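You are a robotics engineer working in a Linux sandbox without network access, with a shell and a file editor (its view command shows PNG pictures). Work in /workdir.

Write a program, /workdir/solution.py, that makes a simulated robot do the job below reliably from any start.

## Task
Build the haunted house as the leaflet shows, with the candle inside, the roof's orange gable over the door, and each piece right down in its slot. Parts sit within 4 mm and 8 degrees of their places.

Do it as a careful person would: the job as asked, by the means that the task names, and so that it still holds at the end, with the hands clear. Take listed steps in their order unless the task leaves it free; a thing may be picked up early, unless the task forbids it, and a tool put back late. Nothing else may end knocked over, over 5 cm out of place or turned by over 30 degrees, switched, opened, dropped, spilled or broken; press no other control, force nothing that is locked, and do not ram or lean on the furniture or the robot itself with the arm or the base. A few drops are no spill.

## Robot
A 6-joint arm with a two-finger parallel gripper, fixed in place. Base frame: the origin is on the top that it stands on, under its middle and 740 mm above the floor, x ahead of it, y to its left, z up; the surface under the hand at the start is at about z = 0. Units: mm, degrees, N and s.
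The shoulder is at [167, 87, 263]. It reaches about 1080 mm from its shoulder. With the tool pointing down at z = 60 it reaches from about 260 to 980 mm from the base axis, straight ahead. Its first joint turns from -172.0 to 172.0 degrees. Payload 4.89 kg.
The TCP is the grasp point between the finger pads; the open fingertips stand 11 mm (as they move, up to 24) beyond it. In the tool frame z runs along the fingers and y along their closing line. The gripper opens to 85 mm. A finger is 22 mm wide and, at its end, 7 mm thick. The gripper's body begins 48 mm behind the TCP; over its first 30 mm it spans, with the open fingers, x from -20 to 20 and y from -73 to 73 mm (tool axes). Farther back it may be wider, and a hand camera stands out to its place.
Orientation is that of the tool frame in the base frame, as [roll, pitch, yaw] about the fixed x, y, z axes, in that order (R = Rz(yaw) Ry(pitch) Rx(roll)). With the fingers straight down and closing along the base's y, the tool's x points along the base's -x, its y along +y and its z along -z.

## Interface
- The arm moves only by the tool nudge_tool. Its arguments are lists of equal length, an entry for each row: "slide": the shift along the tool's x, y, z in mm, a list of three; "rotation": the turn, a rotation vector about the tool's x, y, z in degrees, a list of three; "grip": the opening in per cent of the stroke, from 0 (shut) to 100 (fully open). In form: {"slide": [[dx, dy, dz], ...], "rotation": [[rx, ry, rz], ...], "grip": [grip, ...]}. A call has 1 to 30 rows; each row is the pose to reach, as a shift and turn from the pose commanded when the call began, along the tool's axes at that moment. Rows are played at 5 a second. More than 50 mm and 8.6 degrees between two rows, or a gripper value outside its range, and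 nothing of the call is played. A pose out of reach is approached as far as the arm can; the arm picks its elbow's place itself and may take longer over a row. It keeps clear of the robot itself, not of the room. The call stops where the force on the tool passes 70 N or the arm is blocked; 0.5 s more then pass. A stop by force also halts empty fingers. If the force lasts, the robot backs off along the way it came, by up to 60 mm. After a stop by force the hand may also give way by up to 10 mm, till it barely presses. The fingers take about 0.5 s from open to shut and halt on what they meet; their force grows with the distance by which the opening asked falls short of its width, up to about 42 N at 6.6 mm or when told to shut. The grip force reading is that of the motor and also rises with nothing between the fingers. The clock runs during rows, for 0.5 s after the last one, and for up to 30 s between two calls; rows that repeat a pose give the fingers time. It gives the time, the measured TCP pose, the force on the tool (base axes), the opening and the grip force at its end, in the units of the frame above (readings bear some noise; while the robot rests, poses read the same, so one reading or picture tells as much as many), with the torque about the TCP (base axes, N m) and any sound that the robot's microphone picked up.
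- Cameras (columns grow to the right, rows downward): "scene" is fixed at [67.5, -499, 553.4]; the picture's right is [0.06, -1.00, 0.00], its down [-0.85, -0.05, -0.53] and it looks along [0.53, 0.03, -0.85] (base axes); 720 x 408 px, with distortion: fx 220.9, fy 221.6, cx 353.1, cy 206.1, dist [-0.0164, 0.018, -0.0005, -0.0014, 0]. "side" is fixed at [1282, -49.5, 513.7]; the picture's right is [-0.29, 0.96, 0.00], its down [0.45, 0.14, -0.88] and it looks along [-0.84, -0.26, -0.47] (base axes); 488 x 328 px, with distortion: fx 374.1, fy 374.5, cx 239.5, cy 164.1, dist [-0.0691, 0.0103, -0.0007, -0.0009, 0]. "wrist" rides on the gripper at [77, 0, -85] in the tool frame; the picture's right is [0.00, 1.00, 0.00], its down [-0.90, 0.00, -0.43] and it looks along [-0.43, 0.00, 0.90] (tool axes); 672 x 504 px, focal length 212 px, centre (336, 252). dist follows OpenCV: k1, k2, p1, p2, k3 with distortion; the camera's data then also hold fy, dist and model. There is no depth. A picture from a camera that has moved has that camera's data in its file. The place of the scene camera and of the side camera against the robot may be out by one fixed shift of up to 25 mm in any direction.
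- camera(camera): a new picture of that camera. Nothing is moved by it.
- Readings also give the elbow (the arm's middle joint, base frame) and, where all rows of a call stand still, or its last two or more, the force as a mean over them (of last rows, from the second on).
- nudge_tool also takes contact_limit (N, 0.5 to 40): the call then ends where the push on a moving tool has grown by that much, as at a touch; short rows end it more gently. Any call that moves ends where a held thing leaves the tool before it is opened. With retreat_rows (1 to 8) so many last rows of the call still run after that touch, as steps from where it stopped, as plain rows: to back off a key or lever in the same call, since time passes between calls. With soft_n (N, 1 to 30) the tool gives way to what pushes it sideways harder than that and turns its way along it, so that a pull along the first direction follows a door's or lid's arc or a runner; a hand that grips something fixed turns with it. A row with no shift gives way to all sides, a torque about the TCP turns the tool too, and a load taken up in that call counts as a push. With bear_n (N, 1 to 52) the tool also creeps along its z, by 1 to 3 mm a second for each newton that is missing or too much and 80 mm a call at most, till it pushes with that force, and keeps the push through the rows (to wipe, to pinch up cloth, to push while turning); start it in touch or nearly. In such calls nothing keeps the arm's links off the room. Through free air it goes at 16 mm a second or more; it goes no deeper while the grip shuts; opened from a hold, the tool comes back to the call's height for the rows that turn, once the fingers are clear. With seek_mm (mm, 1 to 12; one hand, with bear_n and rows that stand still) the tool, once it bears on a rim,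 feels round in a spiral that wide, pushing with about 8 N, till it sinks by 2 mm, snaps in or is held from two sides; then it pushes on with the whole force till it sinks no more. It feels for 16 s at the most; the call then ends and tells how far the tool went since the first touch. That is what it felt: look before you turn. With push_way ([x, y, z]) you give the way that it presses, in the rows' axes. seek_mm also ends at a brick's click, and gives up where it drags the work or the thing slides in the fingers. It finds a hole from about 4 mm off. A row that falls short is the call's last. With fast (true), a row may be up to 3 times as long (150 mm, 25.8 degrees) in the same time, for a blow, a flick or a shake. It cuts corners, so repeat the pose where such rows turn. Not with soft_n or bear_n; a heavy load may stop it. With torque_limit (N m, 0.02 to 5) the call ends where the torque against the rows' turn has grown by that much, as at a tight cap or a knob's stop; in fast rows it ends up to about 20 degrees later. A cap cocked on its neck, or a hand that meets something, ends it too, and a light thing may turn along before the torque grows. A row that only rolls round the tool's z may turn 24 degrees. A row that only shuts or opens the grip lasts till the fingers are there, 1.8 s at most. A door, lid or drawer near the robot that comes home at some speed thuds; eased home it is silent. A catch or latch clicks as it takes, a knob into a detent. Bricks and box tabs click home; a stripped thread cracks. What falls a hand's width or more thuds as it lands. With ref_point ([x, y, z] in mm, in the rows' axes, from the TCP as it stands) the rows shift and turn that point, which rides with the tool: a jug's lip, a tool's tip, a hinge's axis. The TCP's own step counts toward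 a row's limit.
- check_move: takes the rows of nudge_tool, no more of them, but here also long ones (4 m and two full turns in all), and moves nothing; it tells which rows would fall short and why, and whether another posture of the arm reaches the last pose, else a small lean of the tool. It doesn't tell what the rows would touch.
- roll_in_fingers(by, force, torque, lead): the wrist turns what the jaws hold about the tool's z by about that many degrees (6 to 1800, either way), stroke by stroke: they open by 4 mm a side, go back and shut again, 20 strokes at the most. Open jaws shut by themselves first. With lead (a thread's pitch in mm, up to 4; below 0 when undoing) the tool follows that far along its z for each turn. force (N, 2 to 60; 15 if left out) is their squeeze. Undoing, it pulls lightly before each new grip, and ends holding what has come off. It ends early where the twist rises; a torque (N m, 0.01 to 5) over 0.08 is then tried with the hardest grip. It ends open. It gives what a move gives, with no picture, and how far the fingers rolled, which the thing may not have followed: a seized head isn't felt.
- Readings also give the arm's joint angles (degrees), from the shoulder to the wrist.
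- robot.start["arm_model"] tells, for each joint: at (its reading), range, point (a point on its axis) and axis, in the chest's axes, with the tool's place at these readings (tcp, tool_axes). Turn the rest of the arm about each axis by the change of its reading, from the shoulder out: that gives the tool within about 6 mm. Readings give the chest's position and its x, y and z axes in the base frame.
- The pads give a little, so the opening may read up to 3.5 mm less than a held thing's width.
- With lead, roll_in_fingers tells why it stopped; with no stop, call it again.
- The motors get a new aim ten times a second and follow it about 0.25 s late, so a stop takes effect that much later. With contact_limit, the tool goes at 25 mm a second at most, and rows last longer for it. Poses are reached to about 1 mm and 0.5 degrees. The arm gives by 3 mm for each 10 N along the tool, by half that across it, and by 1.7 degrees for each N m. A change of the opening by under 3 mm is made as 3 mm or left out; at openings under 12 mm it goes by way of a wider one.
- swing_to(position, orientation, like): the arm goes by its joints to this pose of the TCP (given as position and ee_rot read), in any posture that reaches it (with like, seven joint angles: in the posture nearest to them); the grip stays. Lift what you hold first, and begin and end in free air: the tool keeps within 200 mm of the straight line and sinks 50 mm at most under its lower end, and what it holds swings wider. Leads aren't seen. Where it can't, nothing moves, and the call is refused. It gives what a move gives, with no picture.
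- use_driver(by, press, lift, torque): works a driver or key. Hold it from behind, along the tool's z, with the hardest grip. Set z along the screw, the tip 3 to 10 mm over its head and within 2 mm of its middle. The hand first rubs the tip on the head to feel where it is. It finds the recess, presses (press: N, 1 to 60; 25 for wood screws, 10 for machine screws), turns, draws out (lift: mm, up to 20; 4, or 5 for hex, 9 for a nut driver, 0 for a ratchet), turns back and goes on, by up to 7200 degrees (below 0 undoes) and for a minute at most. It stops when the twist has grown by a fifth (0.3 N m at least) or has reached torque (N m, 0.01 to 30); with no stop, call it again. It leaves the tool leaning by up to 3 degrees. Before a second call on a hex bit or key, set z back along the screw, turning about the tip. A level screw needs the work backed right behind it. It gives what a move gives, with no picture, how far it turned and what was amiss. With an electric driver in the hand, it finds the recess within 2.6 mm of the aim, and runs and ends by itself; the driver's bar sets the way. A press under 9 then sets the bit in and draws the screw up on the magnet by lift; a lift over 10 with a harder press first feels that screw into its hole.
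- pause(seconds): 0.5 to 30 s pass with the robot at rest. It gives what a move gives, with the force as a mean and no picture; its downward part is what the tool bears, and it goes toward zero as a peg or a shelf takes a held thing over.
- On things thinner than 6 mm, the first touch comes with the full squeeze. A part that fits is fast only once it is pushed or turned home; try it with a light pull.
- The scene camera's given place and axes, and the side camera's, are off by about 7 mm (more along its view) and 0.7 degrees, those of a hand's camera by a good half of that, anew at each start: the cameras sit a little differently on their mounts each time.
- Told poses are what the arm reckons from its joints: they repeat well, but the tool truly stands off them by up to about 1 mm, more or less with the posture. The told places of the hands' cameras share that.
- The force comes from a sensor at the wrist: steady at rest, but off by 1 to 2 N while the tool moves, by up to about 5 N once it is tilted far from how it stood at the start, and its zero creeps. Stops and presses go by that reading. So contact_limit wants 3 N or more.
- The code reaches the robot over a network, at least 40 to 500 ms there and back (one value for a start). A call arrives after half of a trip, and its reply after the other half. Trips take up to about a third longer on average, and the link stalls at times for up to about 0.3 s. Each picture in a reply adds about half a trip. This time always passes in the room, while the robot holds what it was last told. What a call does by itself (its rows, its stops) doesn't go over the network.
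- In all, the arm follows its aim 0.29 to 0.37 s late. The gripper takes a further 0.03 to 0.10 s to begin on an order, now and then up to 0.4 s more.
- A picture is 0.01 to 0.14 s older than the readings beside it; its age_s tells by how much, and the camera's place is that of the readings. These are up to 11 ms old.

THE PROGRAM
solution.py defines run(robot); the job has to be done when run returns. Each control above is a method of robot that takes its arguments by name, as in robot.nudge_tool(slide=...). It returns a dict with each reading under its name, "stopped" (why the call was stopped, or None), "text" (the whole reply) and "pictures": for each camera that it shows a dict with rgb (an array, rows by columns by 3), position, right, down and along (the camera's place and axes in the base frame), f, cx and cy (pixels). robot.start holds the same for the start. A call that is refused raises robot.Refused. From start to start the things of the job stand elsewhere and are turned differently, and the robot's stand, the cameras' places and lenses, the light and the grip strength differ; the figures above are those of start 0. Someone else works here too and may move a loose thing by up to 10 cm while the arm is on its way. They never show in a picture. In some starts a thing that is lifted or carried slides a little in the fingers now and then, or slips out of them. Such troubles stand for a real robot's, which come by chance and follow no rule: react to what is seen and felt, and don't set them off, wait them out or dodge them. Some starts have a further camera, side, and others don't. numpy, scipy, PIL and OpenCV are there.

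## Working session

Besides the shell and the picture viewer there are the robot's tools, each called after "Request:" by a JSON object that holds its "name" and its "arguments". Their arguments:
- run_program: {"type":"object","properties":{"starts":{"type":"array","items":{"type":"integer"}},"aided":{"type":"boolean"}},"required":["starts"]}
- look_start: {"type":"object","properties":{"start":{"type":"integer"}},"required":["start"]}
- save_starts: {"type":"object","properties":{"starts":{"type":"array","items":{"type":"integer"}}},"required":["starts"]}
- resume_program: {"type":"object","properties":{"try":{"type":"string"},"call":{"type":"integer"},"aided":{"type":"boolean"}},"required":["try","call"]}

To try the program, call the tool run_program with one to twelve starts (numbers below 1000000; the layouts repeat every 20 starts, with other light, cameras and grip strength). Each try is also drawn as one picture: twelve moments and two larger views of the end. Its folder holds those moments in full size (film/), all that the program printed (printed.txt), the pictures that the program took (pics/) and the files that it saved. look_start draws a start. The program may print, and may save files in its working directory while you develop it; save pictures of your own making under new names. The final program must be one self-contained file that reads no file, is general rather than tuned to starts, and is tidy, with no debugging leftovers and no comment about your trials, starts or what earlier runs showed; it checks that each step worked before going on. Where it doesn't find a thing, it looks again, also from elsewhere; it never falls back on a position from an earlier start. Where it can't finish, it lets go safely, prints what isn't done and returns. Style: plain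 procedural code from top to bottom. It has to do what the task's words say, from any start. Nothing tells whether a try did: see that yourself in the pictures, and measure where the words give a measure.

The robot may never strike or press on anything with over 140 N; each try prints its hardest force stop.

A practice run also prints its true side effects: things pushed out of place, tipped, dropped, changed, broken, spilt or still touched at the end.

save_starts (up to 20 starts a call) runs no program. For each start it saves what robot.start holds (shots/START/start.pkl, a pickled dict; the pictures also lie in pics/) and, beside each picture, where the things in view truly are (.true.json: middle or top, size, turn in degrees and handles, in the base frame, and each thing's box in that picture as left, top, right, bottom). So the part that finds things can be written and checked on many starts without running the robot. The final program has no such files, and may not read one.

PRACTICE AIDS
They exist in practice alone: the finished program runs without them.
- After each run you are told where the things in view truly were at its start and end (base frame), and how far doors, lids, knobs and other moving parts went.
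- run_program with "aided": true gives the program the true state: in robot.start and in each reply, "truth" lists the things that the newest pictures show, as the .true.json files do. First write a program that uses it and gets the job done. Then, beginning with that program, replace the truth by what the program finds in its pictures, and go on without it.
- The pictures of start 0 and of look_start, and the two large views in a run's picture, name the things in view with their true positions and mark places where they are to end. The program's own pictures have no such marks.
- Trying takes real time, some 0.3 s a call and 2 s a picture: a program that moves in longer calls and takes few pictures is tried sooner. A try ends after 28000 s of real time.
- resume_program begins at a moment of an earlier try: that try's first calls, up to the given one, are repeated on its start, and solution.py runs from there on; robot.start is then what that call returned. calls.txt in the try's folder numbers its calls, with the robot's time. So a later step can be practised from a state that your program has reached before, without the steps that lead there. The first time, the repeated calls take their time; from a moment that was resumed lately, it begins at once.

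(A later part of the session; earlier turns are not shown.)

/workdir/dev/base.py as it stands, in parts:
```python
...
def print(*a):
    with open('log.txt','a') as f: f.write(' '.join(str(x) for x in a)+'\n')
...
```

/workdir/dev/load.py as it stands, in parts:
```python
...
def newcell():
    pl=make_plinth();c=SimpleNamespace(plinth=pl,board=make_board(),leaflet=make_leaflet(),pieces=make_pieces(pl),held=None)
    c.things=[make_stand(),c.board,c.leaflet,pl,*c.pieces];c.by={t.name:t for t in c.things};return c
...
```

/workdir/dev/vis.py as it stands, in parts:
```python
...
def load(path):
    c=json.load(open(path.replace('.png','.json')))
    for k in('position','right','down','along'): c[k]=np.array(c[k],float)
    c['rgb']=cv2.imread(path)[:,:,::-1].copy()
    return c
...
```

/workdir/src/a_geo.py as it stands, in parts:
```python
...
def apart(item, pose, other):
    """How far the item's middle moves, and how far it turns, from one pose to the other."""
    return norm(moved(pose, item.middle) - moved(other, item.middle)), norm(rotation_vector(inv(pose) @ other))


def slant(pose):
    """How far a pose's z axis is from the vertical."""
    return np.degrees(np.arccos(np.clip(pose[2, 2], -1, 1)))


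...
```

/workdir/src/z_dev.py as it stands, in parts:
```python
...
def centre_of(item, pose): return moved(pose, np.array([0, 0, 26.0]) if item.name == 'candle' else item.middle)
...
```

```bash
cd /workdir; cat -n src/f_build.py | sed -n 216,400p; cat src/z_dev.py; cat dev/t23.py; cat dev/sum.sh; cat dev/ed.py
```

```text
   216	        if room(cell, shift(z=20) @ tool, cell.width) >= 19 and reachable(cell, [shift(z=150) @ tool, tool]):
   217	            travel(cell, shift(z=45) @ tool)
   218	            cell.hold = inv(tool) @ shift(z=-lower(cell, tool, 4)) @ tool @ cell.hold
   219	            cell.as_gripped = (cell.hold, *held_edges(cell, take_view(cell)))
   220	            log("  felt", inhand(cell))  #dev
   221	            return go(cell, [shift(z=45) @ cell.tool], 10)
   222	
   223	
   224	def touch_down(cell, tool, push):
   225	    """Lifts the held piece a little, moves it over this pose and lowers it by feel."""
   226	    height = cell.tool[2, 3] + 5
   227	    go(cell, [at_height(cell.tool, height), at_height(tool, height)], 10)
   228	    return lower(cell, tool, push)
   229	
   230	
   231	def find_slot(cell, pose, radius, count):
   232	    """Tries the held piece lightly on a ring round this pose, then presses it in where it has sunk deepest."""
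   233	    offsets = [moved(turn(z=heading(pose) + 360 * i / count), np.array([radius, 0, 0])) for i in range(count)]
   234	    tools, gaps = [shift(*offset) @ pose @ inv(cell.hold) for offset in offsets], []
   235	    for tool in tools:
   236	        gaps.append(touch_down(cell, tool, 5))
   237	        if gaps[-1] < 1.5:
   238	            return True
   239	    return touch_down(cell, tools[np.argmin(gaps)], 14) < 4
   240	
   241	
   242	def let_go(cell, piece, on):
   243	    piece.pose, piece.on, cell.held = cell.measured @ cell.hold, on, None
   244	    follow(cell)
   245	    set_fingers(cell, cell.width + SPREAD)
   246	    go(cell, [cell.tool @ shift(z=-STANDOFF)], 15)
   247	
   248	
   249	def put_down(cell, piece, place):
   250	    """Carries the held piece to a place, lowers it by feel, and lets go once it is right down."""
   251	    rise = next(z for z in range(25, 400, 5)
   252	                if clearance(placed(piece, shift(z=z) @ place.pose), surroundings(cell), 12) >= 12) + 15
   253	    inject(cell, piece, shift(z=rise) @ place.pose @ inv(cell.hold))  #dev
   254	    for rings in ([(0, 1)], [(0, 1), (1.3, 4)], [(2, 8), (3.4, 8)]):
   255	        if len(rings) > 1:
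   256	            feel_hold(cell, piece)
   257	        travel(cell, shift(z=rise) @ place.pose @ inv(cell.hold))
   258	        view = take_view(cell)
   259	        log("  over seat", inhand(cell))  #dev
   260	        measure_hold(cell, view)
   261	        log("  measured", inhand(cell))  #dev
   262	        if place.on is not None:
   263	            if not update(cell, place.on[0], [view]) and place.on[0] is not cell.board:
   264	                raise Setback(f"the {place.on[0].name} is not where it was")
   265	            place.pose = place.on[0].pose @ place.on[1]
   266	            if any(find_slot(cell, place.pose, *ring) for ring in rings):
   267	                return let_go(cell, piece, place.on)
   268	        elif lower(cell, place.pose @ inv(cell.hold), 4) < 8:
   269	            return let_go(cell, piece, None)
   270	        go(cell, [shift(z=rise) @ place.pose @ inv(cell.hold)], 10)
   271	    raise Setback(f"the {piece.name} would not go down into its place")
   272	
   273	
   274	def lay_down(cell, piece):
   275	    """Sets the held piece down on the free table, as near to a steady stance as the grip allows."""
   276	    spot, body, ways = free_spot(cell, piece), hand(round(min(cell.width + SPREAD, 85))), []
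   277	    downs = np.array([rest[2, :3] for rest in piece.rests[:2 if piece.flat else None]])
   278	    for yaw, lean, side in product(range(0, 360, 30), range(0, 61, 10), range(0, 360, 30)):
   279	        attitude = turn(z=yaw + side) @ turn(y=lean) @ turn(z=-side) @ FLIP @ cell.hold
   280	        tool = spot @ grounded(piece, attitude) @ inv(cell.hold)
   281	        fall = max(-moved(tool, body.corners)[:, 2].min(), 0)
   282	        tilt = np.degrees(np.arccos(np.clip((downs @ attitude[2, :3]).max(), -1, 1)))
   283	        if within_range(cell, tool):
   284	            ways.append((tilt + 2 * fall + 0.05 * abs(posture(cell, tool).last), shift(z=fall) @ tool))
   285	    for _, tool in sorted(ways, key=lambda way: way[0]):
   286	        stops = [shift(z=200) @ tool, tool, tool @ shift(z=-STANDOFF)]
   287	        if room(cell, shift(z=40) @ tool, cell.width + SPREAD) > 25 and reachable(cell, stops):
   288	            travel(cell, shift(z=40) @ tool)
   289	            lower(cell, shift(z=-20) @ tool, 4)
   290	            return let_go(cell, piece, None)
   291	    raise Setback(f"there is no place to set the {piece.name} down")
   292	
   293	
   294	def set_aside(cell, piece):
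   295	    """Sets the held piece down in a holder or on the table."""
   296	    grip = SimpleNamespace(width=cell.width, pose=inv(cell.hold), cost=0, sink=4)
   297	    places = [place for place in places_for(cell, piece) if place.on is None or place.on[0] is cell.board]
   298	    places.sort(key=lambda place: place.cost + awkwardness(cell, place.pose, grip))
   299	    for place in places:
   300	        if within_range(cell, place.pose @ grip.pose) and all(test(cell, piece, place.pose, grip) < np.inf
   301	                                                              for test in (tightness, remoteness)):
   302	            try:
   303	                return put_down(cell, piece, place)
   304	            except Setback:
   305	                if cell.held is None:
   306	                    raise
   307	                break
   308	    lay_down(cell, piece)
   309	
   310	
   311	def recover(cell):
   312	    """After a setback: sets down what is still held, opens the fingers and draws the hand back."""
   313	    if cell.held is not None:
   314	        return set_aside(cell, cell.held)
   315	    set_fingers(cell, max(cell.width + SPREAD, cell.opening))
   316	    if room(cell, cell.tool, cell.width) < 15:
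   317	        play(cell, path(cell, [cell.tool @ shift(z=-STANDOFF)], 15))
   318	
   319	
   320	def work_on(cell, piece):
   321	    """Finds a piece; unless it is seen in its seat, moves it there or a stage nearer."""
   322	    find(cell, piece)
   323	    piece.done = piece.on is not None and piece.on[0] is piece.base
   324	    if not piece.done:
   325	        grip, place = next_move(cell, piece)
   326	        piece.failed.append(grip)
   327	        pick_up(cell, piece, piece.grips[grip])
   328	        if place is None:
   329	            lay_down(cell, piece)
   330	        else:
   331	            put_down(cell, piece, place)
   332	
   333	
   334	def build(cell):
   335	    """Works through the leaflet. The house is looked over after every setback or thud, and at the end."""
   336	    inspected = False
   337	    while not (inspected and all(piece.done for piece in cell.pieces)):
   338	        piece = next((piece for piece in cell.pieces if not piece.done), None)
   339	        try:
   340	            if cell.troubled:
   341	                recover(cell)
   342	            if cell.troubled or piece is None:
   343	                inspect(cell)
   344	                inspected, cell.troubled = True, False
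   345	            else:
   346	                log(piece.name.upper())  #dev
   347	                inspected = False
   348	                piece.tries += 1
   349	                if piece.tries > 16:
   350	                    raise Setback(f"the {piece.name} does not stay in its seat")
   351	                work_on(cell, piece)
   352	        except Setback as setback:
   353	            print(f"Setback: {setback}.")
   354	            log("SETBACK", setback)  #dev
   355	            cell.troubled, cell.patience = True, cell.patience - 1
   356	            skip(cell, piece, setback)  #dev
   357	            if cell.patience < 0:
   358	                raise
   359	
   360	
   361	def withdraw(cell):
   362	    """Ends with the hand empty and clear of the work."""
   363	    try:
   364	        recover(cell)
   365	        travel(cell, cell.rest)
   366	    except Setback:
   367	        if cell.held is not None:
   368	            play(cell, path(cell, [at_height(cell.tool, 0)], 5), touch=4)
   369	            cell.held = None
   370	        set_fingers(cell, cell.width + SPREAD)
   371	        play(cell, path(cell, [cell.tool @ shift(z=-STANDOFF)], 10), touch=10)
   372	
   373	
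   374	def run(robot):
   375	    plinth = make_plinth()
   376	    tool = tool_pose(robot.start)
   377	    cell = SimpleNamespace(robot=robot, arm=measure_arm(robot.start), tool=tool, measured=tool, rest=tool, patience=24,
   378	                           opening=85, width=85, held=None, hold=None, as_gripped=None, mount=np.eye(4), tint=1, off_centre=0, troubled=False,
   379	                           camera=inv(tool) @ camera_pose(robot.start["pictures"]["wrist"]),
   380	                           plinth=plinth, board=make_board(), leaflet=make_leaflet(), pieces=make_pieces(plinth))
   381	    cell.things = [make_stand(), cell.board, cell.leaflet, plinth, *cell.pieces]
   382	    for piece in cell.pieces:
   383	        piece.on = (cell.board, piece.holders[0]) if piece.flat else None
   384	        piece.done, piece.tries, piece.failed, piece.lost_at = False, 0, [], None
   385	    try:
   386	        survey(cell, find_board(cell, find_plinth(cell)))
   387	        build(cell)
   388	    except Setback as setback:
   389	        print(f"Stopping, because {setback}.")
   390	    withdraw(cell)
   391	    take_view(cell); final(cell)  #dev
   392	    left = [piece.name for piece in cell.pieces if not piece.done]
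   393	    print(f"Not done: {', '.join(left)}." if left else "The house is built.")


def log(*a):
    with open('log.txt', 'a') as f: f.write(' '.join(str(x) for x in a) + '\n')
def brief(r): return 'F=%s w=%.1f g=%.0f%s' % (r['wrist_force'], r['gripper_width'], r['grip_force'], ' STOP' if r['stopped'] else '')
def show(T): return '(%.1f %.1f %.1f | %.1f %.1f %.1f)' % (*T[:3, 3], *rotation_vector(T))
NAMES = {'plinth': 'house plinth', 'board': 'house board', 'candle': 'flameless candle', 'roof': 'house roof', 'bat': 'wooden bat', 'trunk': 'tree trunk', 'crown': 'tree crown', 'ghost': 'wooden ghost',
         'left wall': 'side wall', 'right wall': 'side wall', 'left fence': 'picket fence', 'right fence': 'picket fence'}
def centre_of(item, pose): return moved(pose, np.array([0, 0, 26.0]) if item.name == 'candle' else item.middle)
def true_of(cell, item, pose):
    T = [t for t in cell.truth if t['name'] == NAMES.get(item.name, item.name)]
    return min(T, key=lambda t: norm(np.array(t['centre']) - centre_of(item, pose))) if T else None
def versus(cell, item):
    t = true_of(cell, item, item.pose)
    if t is None: return 'no truth'
    return 'err %s yaw %.1f tilt %.0f/%s' % ((centre_of(item, item.pose) - t['centre']).round(1), (heading(item.pose) - t['yaw'] + 180) % 360 - 180, slant(item.pose), t['tilt'])
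def inhand(cell):
    p = cell.measured @ cell.hold; t = true_of(cell, cell.held, p)
    if t is None: return 'no truth'
    d = cell.measured[:3, :3].T @ (np.array(t['centre']) - centre_of(cell.held, p))
    return '%s d=%s tilt %.0f/%s w=%.1f' % ('SLID' if norm(d) > 2 or abs(t['tilt'] - slant(p)) > 2.5 else 'ok', d.round(1), slant(p), t['tilt'], cell.width)
SLIDES = []
def fake_slide(cell, piece):
    if piece.name not in SLIDES: return
    SLIDES.remove(piece.name); held, cell.held = cell.held, None; d = np.random.default_rng().uniform(5, 14)
    o = cell.opening; set_fingers(cell, cell.width + 13); go(cell, [shift(z=d) @ cell.tool], 5); set_fingers(cell, o); cell.held = held; log('  FAKE slide %.1f' % d)
def logview(cell, reply):
    import json
    cell.count = getattr(cell, 'count', 0) + 1
    with open('views.jsonl', 'a') as f:
        f.write(json.dumps(dict(n=cell.count, width=cell.width, mount=cell.mount.tolist(), tint=(np.ones(3)*cell.tint).tolist(), tool=cell.measured.tolist(), held=cell.held.name if cell.held else None, hold=cell.hold.tolist() if cell.held else None,
                                poses={i.name: i.pose.tolist() for i in cell.things if i.pose is not None}, truth=cell.truth)) + '\n')
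def skip(cell, piece, setback):
    if 'practice' in str(setback): cell.patience += 1; log('DROPPED', piece.name, 'from K', moved(inv(cell.plinth.pose), piece.lost_at).round())
    elif piece is not None and ('not found' in str(setback) or 'no grip' in str(setback) or piece.tries > 7):
        log('SKIP', piece.name); cell.pieces.remove(piece); cell.patience += 2
        for p in list(cell.pieces):
            if p.base is piece or (piece.name.endswith('wall') and p.name in ('roof', 'bat', 'chimney', 'right wall', 'left wall')[:3 + 2 * (piece.name[0] in 'dw')]) or (piece.name, p.name) == ('trunk', 'crown'): cell.pieces.remove(p)
DROPS = []; LAYS = []
def inject(cell, piece, goal):
    if piece.name in LAYS:
        LAYS.remove(piece.name); lay_down(cell, piece); piece.lost_at = piece.pose[:3, 3]
        raise Setback(f'the {piece.name} was laid down (practice)')
    if piece.name not in DROPS: return
    DROPS.remove(piece.name); DROPS.append('-')
    stops = route(cell, goal, cell.width)
    if stops is None: return
    poses = path(cell, stops[:2]); k = np.random.default_rng().integers(1, len(poses) + 1)
    play(cell, poses[:k])
    cell.held = None; lose(cell, piece, cell.measured @ cell.hold)
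    set_fingers(cell, cell.width + 13)
    raise Setback(f'the {piece.name} slipped out of the fingers (practice)')
def final(cell):
    for p in cell.pieces: log('FINAL', p.name, versus(cell, p) if p.pose is not None else None)
exec(open('/workdir/dev/load.py').read())
import pickle,collections
c=newcell();rows=pickle.load(open('/workdir/dev/holds.pkl','rb'))
E=collections.defaultdict(list)
def err(r,h):
    p=c.by[r['name']];P=r['tool']@h;d=r['tool'][:3,:3].T@(np.array(r['truth']['centre'])-centre_of(p,P))
    return np.array([d[0],d[2],slant(P)-r['truth']['tilt']])
for r in rows:
    if r['truth'] is None: continue
    if r['first']: base=err(r,r['h0'])*[1,1,0];continue
    p=c.by[r['name']];h0=r['h0'];d,a=apart(p,h0,r['coarse']);old=r['coarse'] if d>2.2 or a>3 else h0
    s=r['a'] if r['fa']>r['fb']+0.02 else r['b'];new=s@inv(r['s0'])@h0
    e=[err(r,h)-base for h in (h0,old,new)]
    slid=norm(e[0][:2])>2 or abs(e[0][2])>2.5
    key=r['name'].split()[-1]
    E[key,slid].append(np.abs(e))
    if len(sys.argv)>1 and (norm(e[2][:2])>2 or abs(e[2][2])>2.5 or norm(e[1][:2])>2 or abs(e[1][2])>2.5): print(r['run'],r['n'],key,*[x.round(1) for x in e],'%.2f %.2f %.2f'%(r['f0'],r['fa'],r['fb']))
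for k,v in sorted(E.items()):
    v=np.array(v);print(k,len(v),*['| %s %s'%(np.median(v[:,i],0).round(1),np.percentile(v[:,i],90,0).round(1)) for i in range(3)])
#!/bin/bash
grep -v "short:\|update\|  shut\|gripped ok\|inspect.*True\|FINAL\|  slide\|measured ok\|over seat ok\|^[A-Z ]*$\|gable" /workdir/runs/$1*/log.txt | sed 's/ ([-0-9. |]*) F=.*//; s/ ([-0-9. |]*) err/ err/; s/  */ /g' | cut -c1-${2:-150} | awk '/^ gap/{printf "%s ",$2; next} {print}'
def edit(p,*pairs):
    p='/workdir/src/'+p;s=open(p).read()
    for a,b in pairs:
        assert s.count(a)==1,(p,a,s.count(a))
        s=s.replace(a,b)
    open(p,'w').write(s)
def cut(p,a,b,new=''):
    p='/workdir/src/'+p;s=open(p).read();i=s.index(a);j=s.index(b,i) if b else len(s);open(p,'w').write(s[:i]+new+s[j:])
```

```bash
cd /workdir; cat dev/t22.py; cat dev/load.py; export OMP_NUM_THREADS=1 OPENBLAS_NUM_THREADS=1; python dev/t23.py v | head -90
```

```text
exec(open('/workdir/dev/load.py').read())
import pickle
c=newcell();rows=[]
PIV=np.array([30,0,30,0,20,0.])
def inhand_view(w):
    t=inv(w.gripper.pose);return SimpleNamespace(**{**vars(w),'pose':t@w.pose,'gripper':placed(w.gripper,np.eye(4))})
for f in sorted(glob.glob('/workdir/runs/0*/views.jsonl')):
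    run=f.split('/')[-2]
    if int(run[:3])<24: continue
    try: V=runviews(run)
    except Exception: continue
    ref=None
    for i,v in enumerate(V):
        n=v.j['held']
        if not n: ref=None;continue
        if v.j['width']<8: continue
        p=c.by[n];w=v.load();wt=inhand_view(w);c.truth=v.j['truth'];tool=np.array(v.j['tool'])
        if ref is None:
            h0=np.array(v.j['hold']);c.held,c.hold=p,h0;pts,nr=held_edges(c,w);s0,f0=refine(p,h0,[wt],[],PIV,(2,1.5,1.5));ref=1
            rows.append(dict(run=run,n=v.j['n'],name=n,first=True,h0=h0,s0=s0,f0=f0,tool=tool,truth=true_of(c,p,tool@h0)));continue
        if len(pts)<6: continue
        coarse=slide_in_fingers(w,pts,nr)@h0
        a,fa=refine(p,coarse@inv(h0)@s0,[wt],[],PIV,(2,1.5,1.5));b,fb=refine(p,s0,[wt],[],PIV,(2,1.5,1.5))
        rows.append(dict(run=run,n=v.j['n'],name=n,first=False,h0=h0,s0=s0,f0=f0,coarse=coarse,a=a,fa=fa,b=b,fb=fb,tool=tool,truth=true_of(c,p,tool@h0)))
pickle.dump(rows,open('/workdir/dev/holds.pkl','wb'));print(len(rows))
import sys,glob,json,re,time,os
for f in sorted(glob.glob('/workdir/src/*.py')): exec(compile(open(f).read(),f,'exec'))
CAM=np.eye(4);CAM[:3,0]=0,1,0;CAM[:3,2]=-np.sin(np.radians(25.5)),0,np.cos(np.radians(25.5));CAM[:3,1]=np.cross(CAM[:3,2],CAM[:3,0]);CAM[:3,3]=77,0,-85
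def loadview(f,mount=np.eye(4),w=85,tint=1):
    c=json.load(open(f.replace('.png','.json')));c['rgb']=cv2.imread(f)[:,:,::-1].copy()
    v=make_view(c,mount,tint,placed(jaws(round(w)),camera_pose(c)@inv(CAM)));v.raw=c['rgb'];v.name=f[-13:-10];return v
def overlay(item,pose,v,size=440,others=(),zoom=1.15,col=(0,255,255),im=None):
    P,uv,n=seen_edges(item,pose,v,others)
    c=project(v,moved(pose,item.corners)).clip(-50,700);m=(c.min(0)+c.max(0))/2;s=size/(np.ptp(c,axis=0).max()*zoom+4)
    M=np.array([[-s,0,size/2+s*m[0]],[0,-s,size/2+s*m[1]]]);im=cv2.warpAffine(v.raw,M,(size,size),flags=cv2.INTER_CUBIC)
    im=np.clip(255*(im/230.)**0.7,0,255).astype('uint8');t=n[:,::-1]*[1,-1]*min(.7,4/s)
    for a,b in zip(uv-t,uv+t): cv2.line(im,tuple(((M@[*a,1])*16).astype(int)),tuple(((M@[*b,1])*16).astype(int)),col,1,cv2.LINE_AA,4)
    cv2.putText(im,v.name,(3,14),0,.5,(255,0,0));return im
def sheet(ims,cols,f='/workdir/pics/a.png'):
    ims=list(ims)
    while len(ims)%cols: ims.append(ims[0]*0)
    cv2.imwrite(f,np.vstack([np.hstack(ims[i:i+cols]) for i in range(0,len(ims),cols)])[:,:,::-1])
def pics(run): return sorted(glob.glob(f'/workdir/runs/{run}/pics/*wrist.png'),key=lambda f:int(f.split('/')[-1].split('_')[0]))
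def runviews(run):
    run=glob.glob(f'/workdir/runs/{run}*')[0].split('/')[-1]
    J=[json.loads(l) for l in open(f'/workdir/runs/{run}/views.jsonl')];fs=pics(run)[1:];out=[]
    for j,f in zip(J,fs):
        out.append(SimpleNamespace(f=f,j=j,load=lambda f=f,j=j:loadview(f,np.array(J[-1]['mount']),j['width'],np.array(J[-1].get('tint',1),np.float32))))
    return out
def newcell():
    pl=make_plinth();c=SimpleNamespace(plinth=pl,board=make_board(),leaflet=make_leaflet(),pieces=make_pieces(pl),held=None)
    c.things=[make_stand(),c.board,c.leaflet,pl,*c.pieces];c.by={t.name:t for t in c.things};return c
def setposes(c,j):
    for t in c.things[1:]: t.pose=np.array(j['poses'][t.name]) if t.name in j['poses'] else None
    c.truth=j['truth']
025_start60 103 fence [-0.2  0.3  8.6] [-0.2  0.3  8.6] [-0.6  2.6  6.8] 0.43 0.61 0.61
025_start64 72 chimney [ 2.9 -0.5  5.2] [ 2.9 -0.5  5.2] [1.4 1.1 4.7] 0.52 0.47 0.47
025_start64 73 chimney [3.  1.8 4.1] [ 2.8 -1.3  1.2] [ 1.9 -1.6  0.1] 0.52 0.69 0.57
026_start67 45 wall [ 0.1  0.2 -0.9] [ 0.1  0.2 -0.9] [ 2.6 -2.6  0.1] 0.28 0.15 0.15
026_start67 46 wall [  3.9   2.9 -10.9] [-0.1  2.6 -2.9] [ 0.9  1.  -0.9] 0.28 0.44 0.16
026_start67 47 wall [ 7.3  4.4 -1.8] [ 3.8  3.7 -5.8] [ 6.8 -0.  -5.2] 0.28 0.33 0.20
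026_start67 177 trunk [0.  0.3 0.3] [0.  0.3 0.3] [2.3 0.1 4. ] 0.53 0.57 0.54
026_start67 211 gravestone [0.1 0.3 0.2] [0.1 0.3 0.2] [-1.6  1.7  2.7] 0.59 0.40 0.44
026_start67 258 ghost [-0.3  0.5 -0. ] [-0.3  0.5 -0. ] [-1.5  1.9  1.2] 0.57 0.56 0.56
026_start72 53 wall [ 4.   0.5 -5.7] [ 2.6 -1.3 -1.7] [ 0.8  0.8 -1. ] 0.63 0.48 0.17
026_start72 185 chimney [0.5 0.4 0.1] [0.5 0.4 0.1] [ 1.5 -1.3  1.3] 0.59 0.56 0.56
026_start72 216 crown [-0.2  0.6 -0.9] [-0.2  0.6 -0.9] [ 3.4 -2.9  4.8] 0.71 0.63 0.63
026_start72 229 gravestone [-0.2 -0.1 -0.9] [-0.2 -0.1 -0.9] [-0.1 -1.   5.6] 0.70 0.61 0.61
027_start80 61 bat [-1.8  0.7 -0.7] [-1.8  0.7 -0.7] [-3.   1.7  3.8] 0.36 0.47 0.47
027_start82 88 roof [-0.9  3.   0.2] [-0.9  3.   0.2] [-0.9  0.5  0.3] 0.61 0.57 0.57
027_start82 102 bat [-0.7  0.2 -0.7] [-0.7  0.2 -0.7] [-1.6  1.   2.9] 0.32 0.34 0.40
027_start82 107 bat [0.2 0.6 0.2] [0.2 0.6 0.2] [-1.1  2.5  1.2] 0.33 0.22 0.18
027_start82 117 bat [-0.4 -0.3  0.1] [-0.4 -0.3  0.1] [-5.6  4.3  4.2] 0.40 0.46 0.46
027_start82 122 bat [ 0.2  1.  -0.8] [ 0.2  1.  -0.8] [-0.   0.6  6.4] 0.32 0.32 0.32
027_start82 129 chimney [-0.9 -0.3 -0.6] [-0.9 -0.3 -0.6] [ 0.  -2.2 -0.7] 0.45 0.53 0.53
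027_start82 197 fence [0.2 0.2 0.1] [0.2 0.2 0.1] [-0.  -0.3 -2.8] 0.48 0.57 0.57
027_start82 203 fence [ 2.6  4.4 -0.9] [-0.4  0.4 -0.9] [-1.8  1.6  0.3] 0.54 0.45 0.20
027_start84 61 bat [ 0.1  0.4 -0.8] [ 2.1 -1.6 -0.8] [ 0.2  0.2 -0.8] 0.64 0.56 0.56
028_start103 148 fence [ 0.9  7.3 -0.6] [-1.1  1.3 -0.6] [-1.4  1.5 -0.7] 0.46 0.57 0.23
030_start142 148 fence [1.8 3.7 0.1] [-0.2 -1.3  0.1] [0.3 3.2 1.3] 0.47 0.28 0.32
030_start144 101 fence [-0.3 -1.8 -0.9] [-0.4  0.4  3.1] [ 0.3  0.2 -0.1] 0.51 0.57 0.58
030_start144 106 fence [-0.3  2.2 -8.8] [-0.8 -0.7 -2.8] [-0.7 -1.9 -3.2] 0.78 0.62 0.31
030_start144 112 fence [-0.1  1.2 -2.8] [-0.1  1.2 -2.8] [-0.3  0.5  0.3] 0.67 0.45 0.47
030_start144 113 fence [ 0.4  1.  -2.7] [ 0.4  1.  -2.7] [ 0.7 -0.3 -1.8] 0.67 0.43 0.43
030_start145 91 fence [0.  0.1 0.2] [0.  0.1 0.2] [-1.2  1.6  2. ] 0.43 0.44 0.44
030_start152 61 chimney [0.1 4.2 0.1] [0.1 4.2 0.1] [-2.1  4.4  1. ] 0.39 0.48 0.36
030_start152 85 ghost [0.5 0.6 0.1] [0.5 0.6 0.1] [-0.8  2.2  0.4] 0.38 0.43 0.43
030_start155 95 fence [-0.1 -0.2  0.1] [-0.1 -0.2  0.1] [-1.7  1.9  2.1] 0.42 0.44 0.44
031_start142 50 roof [-0.9  0.7  0.2] [-0.9  0.7  0.2] [ 2.1 -0.5  2.1] 0.23 0.23 0.22
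031_start142 118 fence [ 0.4 -0.2  0.2] [ 0.4 -0.2  0.2] [-1.   1.4  3.2] 0.46 0.51 0.51
031_start142 119 fence [ 0.4 -0.9 -2. ] [ 1.3 -1.  -5.9] [-0.7  1.4 -4.7] 0.46 0.50 0.50
031_start142 120 fence [ 0.3 -0.7 -2.1] [ 0.3 -0.7 -2.1] [-0.9  1.6 -3.6] 0.46 0.52 0.52
031_start142 121 fence [ 0.1 -2.  -3.8] [ 0.1 -2.  -3.8] [-1.1  1.2 -1.7] 0.46 0.52 0.50
031_start142 122 fence [-0.5 -2.1 -3.9] [-0.5 -2.1 -3.9] [-1.3  1.1 -3.6] 0.46 0.50 0.50
031_start142 123 fence [-1.1 -3.8 -8.8] [ 0.9 -0.8 -8.8] [ 0.2 -0.1 -2.6] 0.46 0.51 0.35
031_start142 124 fence [-1.2 -4.  -8. ] [-0.2 -0.  -8. ] [-0.2  0.  -2.1] 0.46 0.49 0.27
031_start142 125 fence [-1.2 -4.1 -8. ] [ 0.8 -1.1 -8. ] [-0.1  0.  -2.6] 0.46 0.53 0.20
031_start142 126 fence [-1.2 -4.3 -8. ] [ 1.3 -1.3 -6. ] [ 0.4 -0.4 -0.4] 0.46 0.45 0.27
031_start142 127 fence [-1.  -4.7 -8. ] [ 1.5 -1.6 -6. ] [ 0.4 -0.5 -1.5] 0.46 0.52 0.21
031_start142 134 fence [0.3 0.1 0.2] [0.3 0.1 0.2] [-1.3  1.7  4.2] 0.43 0.54 0.54
031_start144 110 fence [-0.5  0.1 -0.8] [-0.5  0.1 -0.8] [ 0.  -1.  -3.8] 0.73 0.74 0.74
031_start152 165 ghost [ 0.6 -3.2 -7.7] [ 0.6 -3.2 -7.7] [ 3.7 -5.6 -7.8] 0.62 0.22 0.22
031_start152 166 ghost [ 0.5 -2.8 -6.9] [ 0.5 -2.8 -6.9] [ 2.6 -3.8 -5.8] 0.62 0.24 0.22
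031_start152 167 ghost [ 0.2 -3.1 -6.8] [ 0.2 -3.1 -6.8] [ 2.4 -4.3 -6.9] 0.62 0.23 0.23
031_start166 103 fence [-0.4  0.5 -0.9] [0.4 0.5 2.9] [-0.4  0.7 -0.8] 0.56 0.57 0.57
031_start171 69 chimney [ 0.8 -1.8 -2. ] [ 0.8 -1.8 -2. ] [ 1.4 -2.3 -1.8] 0.48 0.49 0.49
031_start171 70 chimney [ 1.2 -1.3 -0.9] [ 1.2 -1.3 -0.9] [ 1.4 -1.6 -0.6] 0.48 0.53 0.53
031_start171 105 fence [ 0.4 -0.1  0.1] [ 0.4 -3.1  0.1] [-1.1  1.7  1.6] 0.42 0.41 0.44
('bat', np.False_) 8 | [0.4 0.4 0.7] [1.1 0.8 1.7] | [0.6 0.5 0.7] [1.9 1.2 1.7] | [1.3 0.9 2.4] [3.8 3.  4.9]
('candle', np.False_) 30 | [0.2 0.3 0.8] [0.7 0.6 1.4] | [0.2 0.3 0.8] [0.7 0.6 1.4] | [0.3 0.3 0.6] [0.7 0.8 1. ]
('candle', np.True_) 2 | [ 0.4 11.8  1.4] [ 0.5 12.3  1.8] | [0.4 0.8 1.4] [0.5 1.  1.8] | [1.1 0.9 0.8] [1.1 1.2 1.2]
('chimney', np.False_) 37 | [0.3 0.4 0.8] [0.8 0.8 1.8] | [0.3 0.4 0.8] [0.8 0.8 1.8] | [0.5 0.6 0.6] [1.4 1.4 1.5]
('chimney', np.True_) 3 | [2.9 1.8 4.1] [3.  3.7 4.9] | [2.8 1.3 1.2] [2.9 3.6 4.4] | [1.9 1.6 1. ] [2.  3.8 3.9]
('crown', np.False_) 3 | [0.2 0.2 0.9] [0.2 0.5 0.9] | [0.2 0.2 0.9] [0.2 0.5 0.9] | [1.2 0.8 2. ] [2.9 2.5 4.2]
('fence', np.False_) 61 | [0.3 0.3 0.4] [0.8 0.8 0.9] | [0.3 0.3 0.4] [0.8 0.8 1. ] | [0.4 0.6 0.8] [1.1 1.6 2.4]
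('fence', np.True_) 29 | [1.2 4.7 0.7] [2.5 7.6 8.1] | [0.5 0.9 1.9] [1.4 1.6 8. ] | [0.4 0.8 1.3] [1.3 1.7 2.7]
('ghost', np.False_) 36 | [0.3 0.4 0.2] [0.7 0.8 0.7] | [0.3 0.4 0.2] [0.7 0.8 0.7] | [0.4 0.5 0.3] [0.8 1.1 0.7]
('ghost', np.True_) 4 | [0.6 3.1 6.8] [1.2 4.1 7.5] | [0.5 2.9 6.8] [0.6 3.1 7.5] | [2.5 4.1 6.3] [3.4 5.2 7.5]
('gravestone', np.False_) 2 | [0.1 0.2 0.5] [0.1 0.3 0.8] | [0.1 0.2 0.5] [0.1 0.3 0.8] | [0.9 1.3 4.1] [1.4 1.6 5.3]
('roof', np.False_) 29 | [0.2 0.3 0.2] [0.7 0.7 0.7] | [0.2 0.3 0.2] [0.7 0.7 0.7] | [0.3 0.4 0.4] [1.1 0.8 0.7]
('roof', np.True_) 3 | [0.6 6.4 0.2] [0.8 6.6 0.2] | [0.5 0.7 0.2] [0.8 2.5 0.2] | [0.3 0.5 0.3] [0.8 0.7 0.5]
('trunk', np.False_) 3 | [0.2 0.3 0.7] [0.2 0.5 0.8] | [0.2 0.3 0.7] [0.2 0.5 0.8] | [0.3 0.1 0.7] [1.9 1.  3.4]
('wall', np.False_) 21 | [0.4 0.3 0.2] [1.1 0.7 0.9] | [0.4 0.3 0.2] [1.1 0.7 0.9] | [0.3 0.6 0.2] [1.  1.4 0.8]
('wall', np.True_) 4 | [4.  3.6 3.7] [6.3 4.4 9.3] | [1.4 2.  2.3] [3.4 3.4 4.9] | [0.9 0.4 1. ] [5.  0.9 3.9]
```

```bash
cd /workdir; export OMP_NUM_THREADS=1 OPENBLAS_NUM_THREADS=1; sed -i 's/coarse=coarse,/coarse=coarse,fs=agreement(p,s0,[wt],[]),/' dev/t22.py; time python dev/t22.py; cat > dev/t24.py <<'E'
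exec(open('/workdir/dev/load.py').read())
import pickle,collections
c=newcell();rows=pickle.load(open('/workdir/dev/holds.pkl','rb'))
def err(r,h):
    p=c.by[r['name']];P=r['tool']@h;d=r['tool'][:3,:3].T@(np.array(r['truth']['centre'])-centre_of(p,P))
    return np.array([d[0],d[2],slant(P)-r['truth']['tilt']])
R=collections.defaultdict(list)
for r in rows:
    if r['truth'] is None: continue
    if r['first']: base=err(r,r['h0'])*[1,1,0];continue
    p=c.by[r['name']];h0=r['h0'];d,a=apart(p,h0,r['coarse']);old=r['coarse'] if d>2.2 or a>3 else h0
    s,f=(r['a'],r['fa']) if r['fa']>r['fb']+0.02 else (r['b'],r['fb']);new=s@inv(r['s0'])@h0
    rules={'none':h0,'old':old,'always':new}
    for t in (.05,.1,.15,.2): rules['a-b>%.2f'%t]=new if r['fa']>r['fb']+t else h0;rules['f-s>%.2f'%t]=new if f>r['fs']+t else h0
    for t in (.1,.15,.2): rules['a-s>%.2f'%t]=r['a']@inv(r['s0'])@h0 if r['fa']>r['fs']+t else h0
    for k,h in rules.items(): R[k].append(abs(err(r,h)-base))
    e0,e1=err(r,h0)-base,err(r,new)-base
    if f>r['fs']+.08 or norm(e0[:2])>2 or abs(e0[2])>2.5: print(r['run'],r['n'],r['name'],e0.round(1),e1.round(1),'%.2f | %.2f %.2f %.2f'%(r['f0'],r['fa'],r['fb'],r['fs']))
for k,v in R.items():
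    v=np.array(v);print(k,len(v),'x>1.5',(v[:,0]>1.5).sum(),'z>2',(v[:,1]>2).sum(),'z>3.5',(v[:,1]>3.5).sum(),'tilt>2.5',(v[:,2]>2.5).sum(),'tilt>4',(v[:,2]>4).sum(),np.sqrt((v**2).mean(0)).round(2))
E
python dev/t24.py
```

```text
521
025_start60 103 left fence [-0.2  0.3  8.6] [-0.6  2.6  6.8] 0.43 | 0.61 0.61 0.43
025_start64 72 chimney [ 2.9 -0.5  5.2] [1.4 1.1 4.7] 0.52 | 0.47 0.47 0.47
025_start64 73 chimney [3.  1.8 4.1] [ 1.9 -1.6  0.1] 0.52 | 0.69 0.57 0.40
025_start64 80 chimney [-0.3  0.4  0.1] [ 1.4 -1.3  0.9] 0.59 | 0.63 0.63 0.52
025_start64 81 chimney [ 0.3 -0.1 -1.3] [ 1.4 -0.6 -1.3] 0.59 | 0.56 0.56 0.43
025_start64 123 right fence [ 0.8  6.  -0.1] [-1.1  0.4 -0.2] 0.56 | 0.64 0.22 0.20
026_start67 46 window wall [  3.9   2.9 -10.9] [ 0.9  1.  -0.9] 0.28 | 0.44 0.16 0.08
026_start67 47 window wall [ 7.3  4.4 -1.8] [ 6.8 -0.  -5.2] 0.28 | 0.33 0.20 0.15
026_start67 211 gravestone [0.1 0.3 0.2] [-1.6  1.7  2.7] 0.59 | 0.40 0.44 0.30
026_start72 53 window wall [ 4.   0.5 -5.7] [ 0.8  0.8 -1. ] 0.63 | 0.48 0.17 0.14
026_start72 185 chimney [0.5 0.4 0.1] [ 1.5 -1.3  1.3] 0.59 | 0.56 0.56 0.40
027_start80 99 ghost [0.9 0.5 0.1] [-0.5  0.4  0.1] 0.40 | 0.52 0.60 0.24
027_start82 44 right wall [ 0.7  4.3 -0.1] [ 0.  -0.  -0.1] 0.35 | 0.38 0.29 0.24
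027_start82 64 right wall [ 0.3  0.5 -0.9] [ 0.7 -1.1 -0.9] 0.63 | 0.67 0.57 0.56
027_start82 88 roof [-0.9  3.   0.2] [-0.9  0.5  0.3] 0.61 | 0.57 0.57 0.26
027_start82 134 chimney [ 0.3 -0.2 -0.9] [ 0.3  0.3 -0.6] 0.73 | 0.71 0.71 0.60
027_start82 197 right fence [0.2 0.2 0.1] [-0.  -0.3 -2.8] 0.48 | 0.57 0.57 0.49
027_start82 203 right fence [ 2.6  4.4 -0.9] [-1.8  1.6  0.3] 0.54 | 0.45 0.20 0.16
028_start101 15 candle [ 0.2 12.5 -1.9] [ 1.  -1.2 -1.3] 0.51 | 0.52 0.23 0.16
028_start101 113 left fence [2.  5.7 0. ] [0.8 0.8 0.6] 0.55 | 0.56 0.29 0.23
028_start103 15 candle [ 0.5 11.1 -0.9] [ 1.1 -0.6 -0.4] 0.56 | 0.57 0.26 0.20
028_start103 137 ghost [-1.5  4.5  0.1] [-0.4 -0.5  0.6] 0.56 | 0.60 0.36 0.16
028_start103 148 right fence [ 0.9  7.3 -0.6] [-1.4  1.5 -0.7] 0.46 | 0.57 0.23 0.22
028_start103 149 right fence [0.8 6.9 0.1] [-1.2  0.7  0.2] 0.46 | 0.54 0.19 0.17
028_start103 155 left fence [2.7 8.7 0.2] [-0.2  1.   1.9] 0.48 | 0.53 0.17 0.16
028_start103 156 left fence [2.4 9.  0.4] [-0.3  0.9  2.2] 0.48 | 0.54 0.16 0.15
028_start103 157 left fence [ 2.7  9.  -0.7] [-0.2  1.1  0.2] 0.48 | 0.54 0.17 0.15
030_start142 114 chimney [ 0.1 -0.8 -1.9] [ 0.5 -1.2 -0.6] 0.69 | 0.73 0.73 0.63
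030_start142 148 right fence [1.8 3.7 0.1] [0.3 3.2 1.3] 0.47 | 0.28 0.32 0.22
030_start144 62 chimney [ 0.5 -0.4 -0.8] [ 0.9 -1.   0.4] 0.66 | 0.68 0.68 0.57
030_start144 63 chimney [ 0.4  0.2 -0.9] [0.2 0.4 0.4] 0.66 | 0.59 0.59 0.48
030_start144 100 right fence [-0.5 -1.6 -0.9] [ 0.1  0.3 -0.1] 0.51 | 0.60 0.59 0.29
030_start144 101 right fence [-0.3 -1.8 -0.9] [ 0.3  0.2 -0.1] 0.51 | 0.57 0.58 0.29
030_start144 106 right fence [-0.3  2.2 -8.8] [-0.7 -1.9 -3.2] 0.78 | 0.62 0.31 0.25
030_start144 111 right fence [ 2.5  4.3 -0.9] [ 0.  -0.2  0.1] 0.67 | 0.59 0.26 0.26
030_start144 112 right fence [-0.1  1.2 -2.8] [-0.3  0.5  0.3] 0.67 | 0.45 0.47 0.39
030_start144 113 right fence [ 0.4  1.  -2.7] [ 0.7 -0.3 -1.8] 0.67 | 0.43 0.43 0.36
030_start151 132 left fence [1.1 5.3 0.2] [-0.4 -0.1  1. ] 0.61 | 0.61 0.25 0.23
030_start152 61 chimney [0.1 4.2 0.1] [-2.1  4.4  1. ] 0.39 | 0.48 0.36 0.18
030_start152 95 right fence [1.6 4.5 0. ] [ 1.1 -0.6  1.1] 0.29 | 0.35 0.15 0.12
030_start152 101 left fence [1.2 5.4 0.1] [-0.3  1.3  1.6] 0.35 | 0.35 0.15 0.15
030_start152 102 left fence [1.2 5.1 0.2] [-0.2  1.1  1.3] 0.35 | 0.39 0.19 0.16
030_start152 103 left fence [0.8 5.  0.9] [-0.8  1.   1.7] 0.35 | 0.36 0.15 0.16
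031_start142 118 right fence [ 0.4 -0.2  0.2] [-1.   1.4  3.2] 0.46 | 0.51 0.51 0.39
031_start142 119 right fence [ 0.4 -0.9 -2. ] [-0.7  1.4 -4.7] 0.46 | 0.50 0.50 0.39
031_start142 120 right fence [ 0.3 -0.7 -2.1] [-0.9  1.6 -3.6] 0.46 | 0.52 0.52 0.41
031_start142 121 right fence [ 0.1 -2.  -3.8] [-1.1  1.2 -1.7] 0.46 | 0.52 0.50 0.27
031_start142 122 right fence [-0.5 -2.1 -3.9] [-1.3  1.1 -3.6] 0.46 | 0.50 0.50 0.29
031_start142 123 right fence [-1.1 -3.8 -8.8] [ 0.2 -0.1 -2.6] 0.46 | 0.51 0.35 0.23
031_start142 124 right fence [-1.2 -4.  -8. ] [-0.2  0.  -2.1] 0.46 | 0.49 0.27 0.20
031_start142 125 right fence [-1.2 -4.1 -8. ] [-0.1  0.  -2.6] 0.46 | 0.53 0.20 0.23
031_start142 126 right fence [-1.2 -4.3 -8. ] [ 0.4 -0.4 -0.4] 0.46 | 0.45 0.27 0.20
031_start142 127 right fence [-1.  -4.7 -8. ] [ 0.4 -0.5 -1.5] 0.46 | 0.52 0.21 0.21
031_start142 134 right fence [0.3 0.1 0.2] [-1.3  1.7  4.2] 0.43 | 0.54 0.54 0.34
031_start142 140 left fence [1.9 7.2 0.1] [-0.1  0.8  0.7] 0.50 | 0.55 0.19 0.19
031_start144 96 right fence [-0.1 -0.2 -0.9] [-0.3  1.1  0.3] 0.58 | 0.70 0.70 0.57
031_start144 97 right fence [-0.  -0.6 -0.9] [-0.4  0.8  0. ] 0.58 | 0.65 0.65 0.54
031_start144 104 left fence [-0.1  0.  -2.1] [ 0.4  0.7 -0.8] 0.65 | 0.69 0.69 0.47
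031_start144 105 left fence [-0.8 -0.4 -2.1] [-0.3  0.4 -0.4] 0.65 | 0.63 0.64 0.45
031_start152 66 left wall [-0.5  0.1  0.2] [-0.  -0.6  0.2] 0.75 | 0.74 0.74 0.65
031_start152 165 ghost [ 0.6 -3.2 -7.7] [ 3.7 -5.6 -7.8] 0.62 | 0.22 0.22 0.13
031_start152 166 ghost [ 0.5 -2.8 -6.9] [ 2.6 -3.8 -5.8] 0.62 | 0.24 0.22 0.11
031_start152 167 ghost [ 0.2 -3.1 -6.8] [ 2.4 -4.3 -6.9] 0.62 | 0.23 0.23 0.11
031_start163 48 roof [-0.5  6.4  0.2] [-0.3  0.3  0.2] 0.70 | 0.70 0.39 0.18
031_start163 49 roof [-0.6  6.7  0.1] [-0.1  0.8  0.6] 0.70 | 0.67 0.67 0.22
031_start163 97 right fence [0.4 5.6 0.2] [0.1 0.3 0.5] 0.55 | 0.61 0.33 0.22
031_start166 97 right fence [1.5 7.  0.1] [-0.5  0.5  0.4] 0.51 | 0.54 0.22 0.18
031_start175 75 chimney [ 0.2  0.1 -0.7] [ 0.9 -1.2 -0.5] 0.63 | 0.67 0.67 0.59
none 275 x>1.5 16 z>2 38 z>3.5 31 tilt>2.5 18 tilt>4 14 [0.9  2.23 1.92]
old 275 x>1.5 8 z>2 9 z>3.5 2 tilt>2.5 20 tilt>4 12 [0.65 0.8  1.74]
always 275 x>1.5 18 z>2 13 z>3.5 5 tilt>2.5 24 tilt>4 13 [0.96 1.07 1.58]
a-b>0.05 275 x>1.5 7 z>2 8 z>3.5 3 tilt>2.5 13 tilt>4 6 [0.7  0.86 1.36]
f-s>0.05 275 x>1.5 13 z>2 8 z>3.5 5 tilt>2.5 19 tilt>4 11 [0.87 0.92 1.44]
a-b>0.10 275 x>1.5 7 z>2 9 z>3.5 4 tilt>2.5 13 tilt>4 6 [0.7  0.9  1.36]
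f-s>0.10 275 x>1.5 11 z>2 6 z>3.5 4 tilt>2.5 17 tilt>4 8 [0.77 0.81 1.36]
a-b>0.15 275 x>1.5 6 z>2 10 z>3.5 5 tilt>2.5 13 tilt>4 6 [0.72 0.94 1.35]
f-s>0.15 275 x>1.5 8 z>2 7 z>3.5 3 tilt>2.5 13 tilt>4 7 [0.72 0.79 1.32]
a-b>0.20 275 x>1.5 7 z>2 14 z>3.5 9 tilt>2.5 14 tilt>4 8 [0.74 1.08 1.52]
f-s>0.20 275 x>1.5 7 z>2 9 z>3.5 6 tilt>2.5 11 tilt>4 5 [0.73 0.91 1.3 ]
a-s>0.10 275 x>1.5 11 z>2 7 z>3.5 5 tilt>2.5 17 tilt>4 9 [0.8  0.84 1.36]
a-s>0.15 275 x>1.5 8 z>2 7 z>3.5 3 tilt>2.5 14 tilt>4 8 [0.72 0.79 1.35]
a-s>0.20 275 x>1.5 7 z>2 9 z>3.5 6 tilt>2.5 12 tilt>4 6 [0.73 0.92 1.33]
real	3m0.372s
user	2m57.961s
sys	0m2.164s
```

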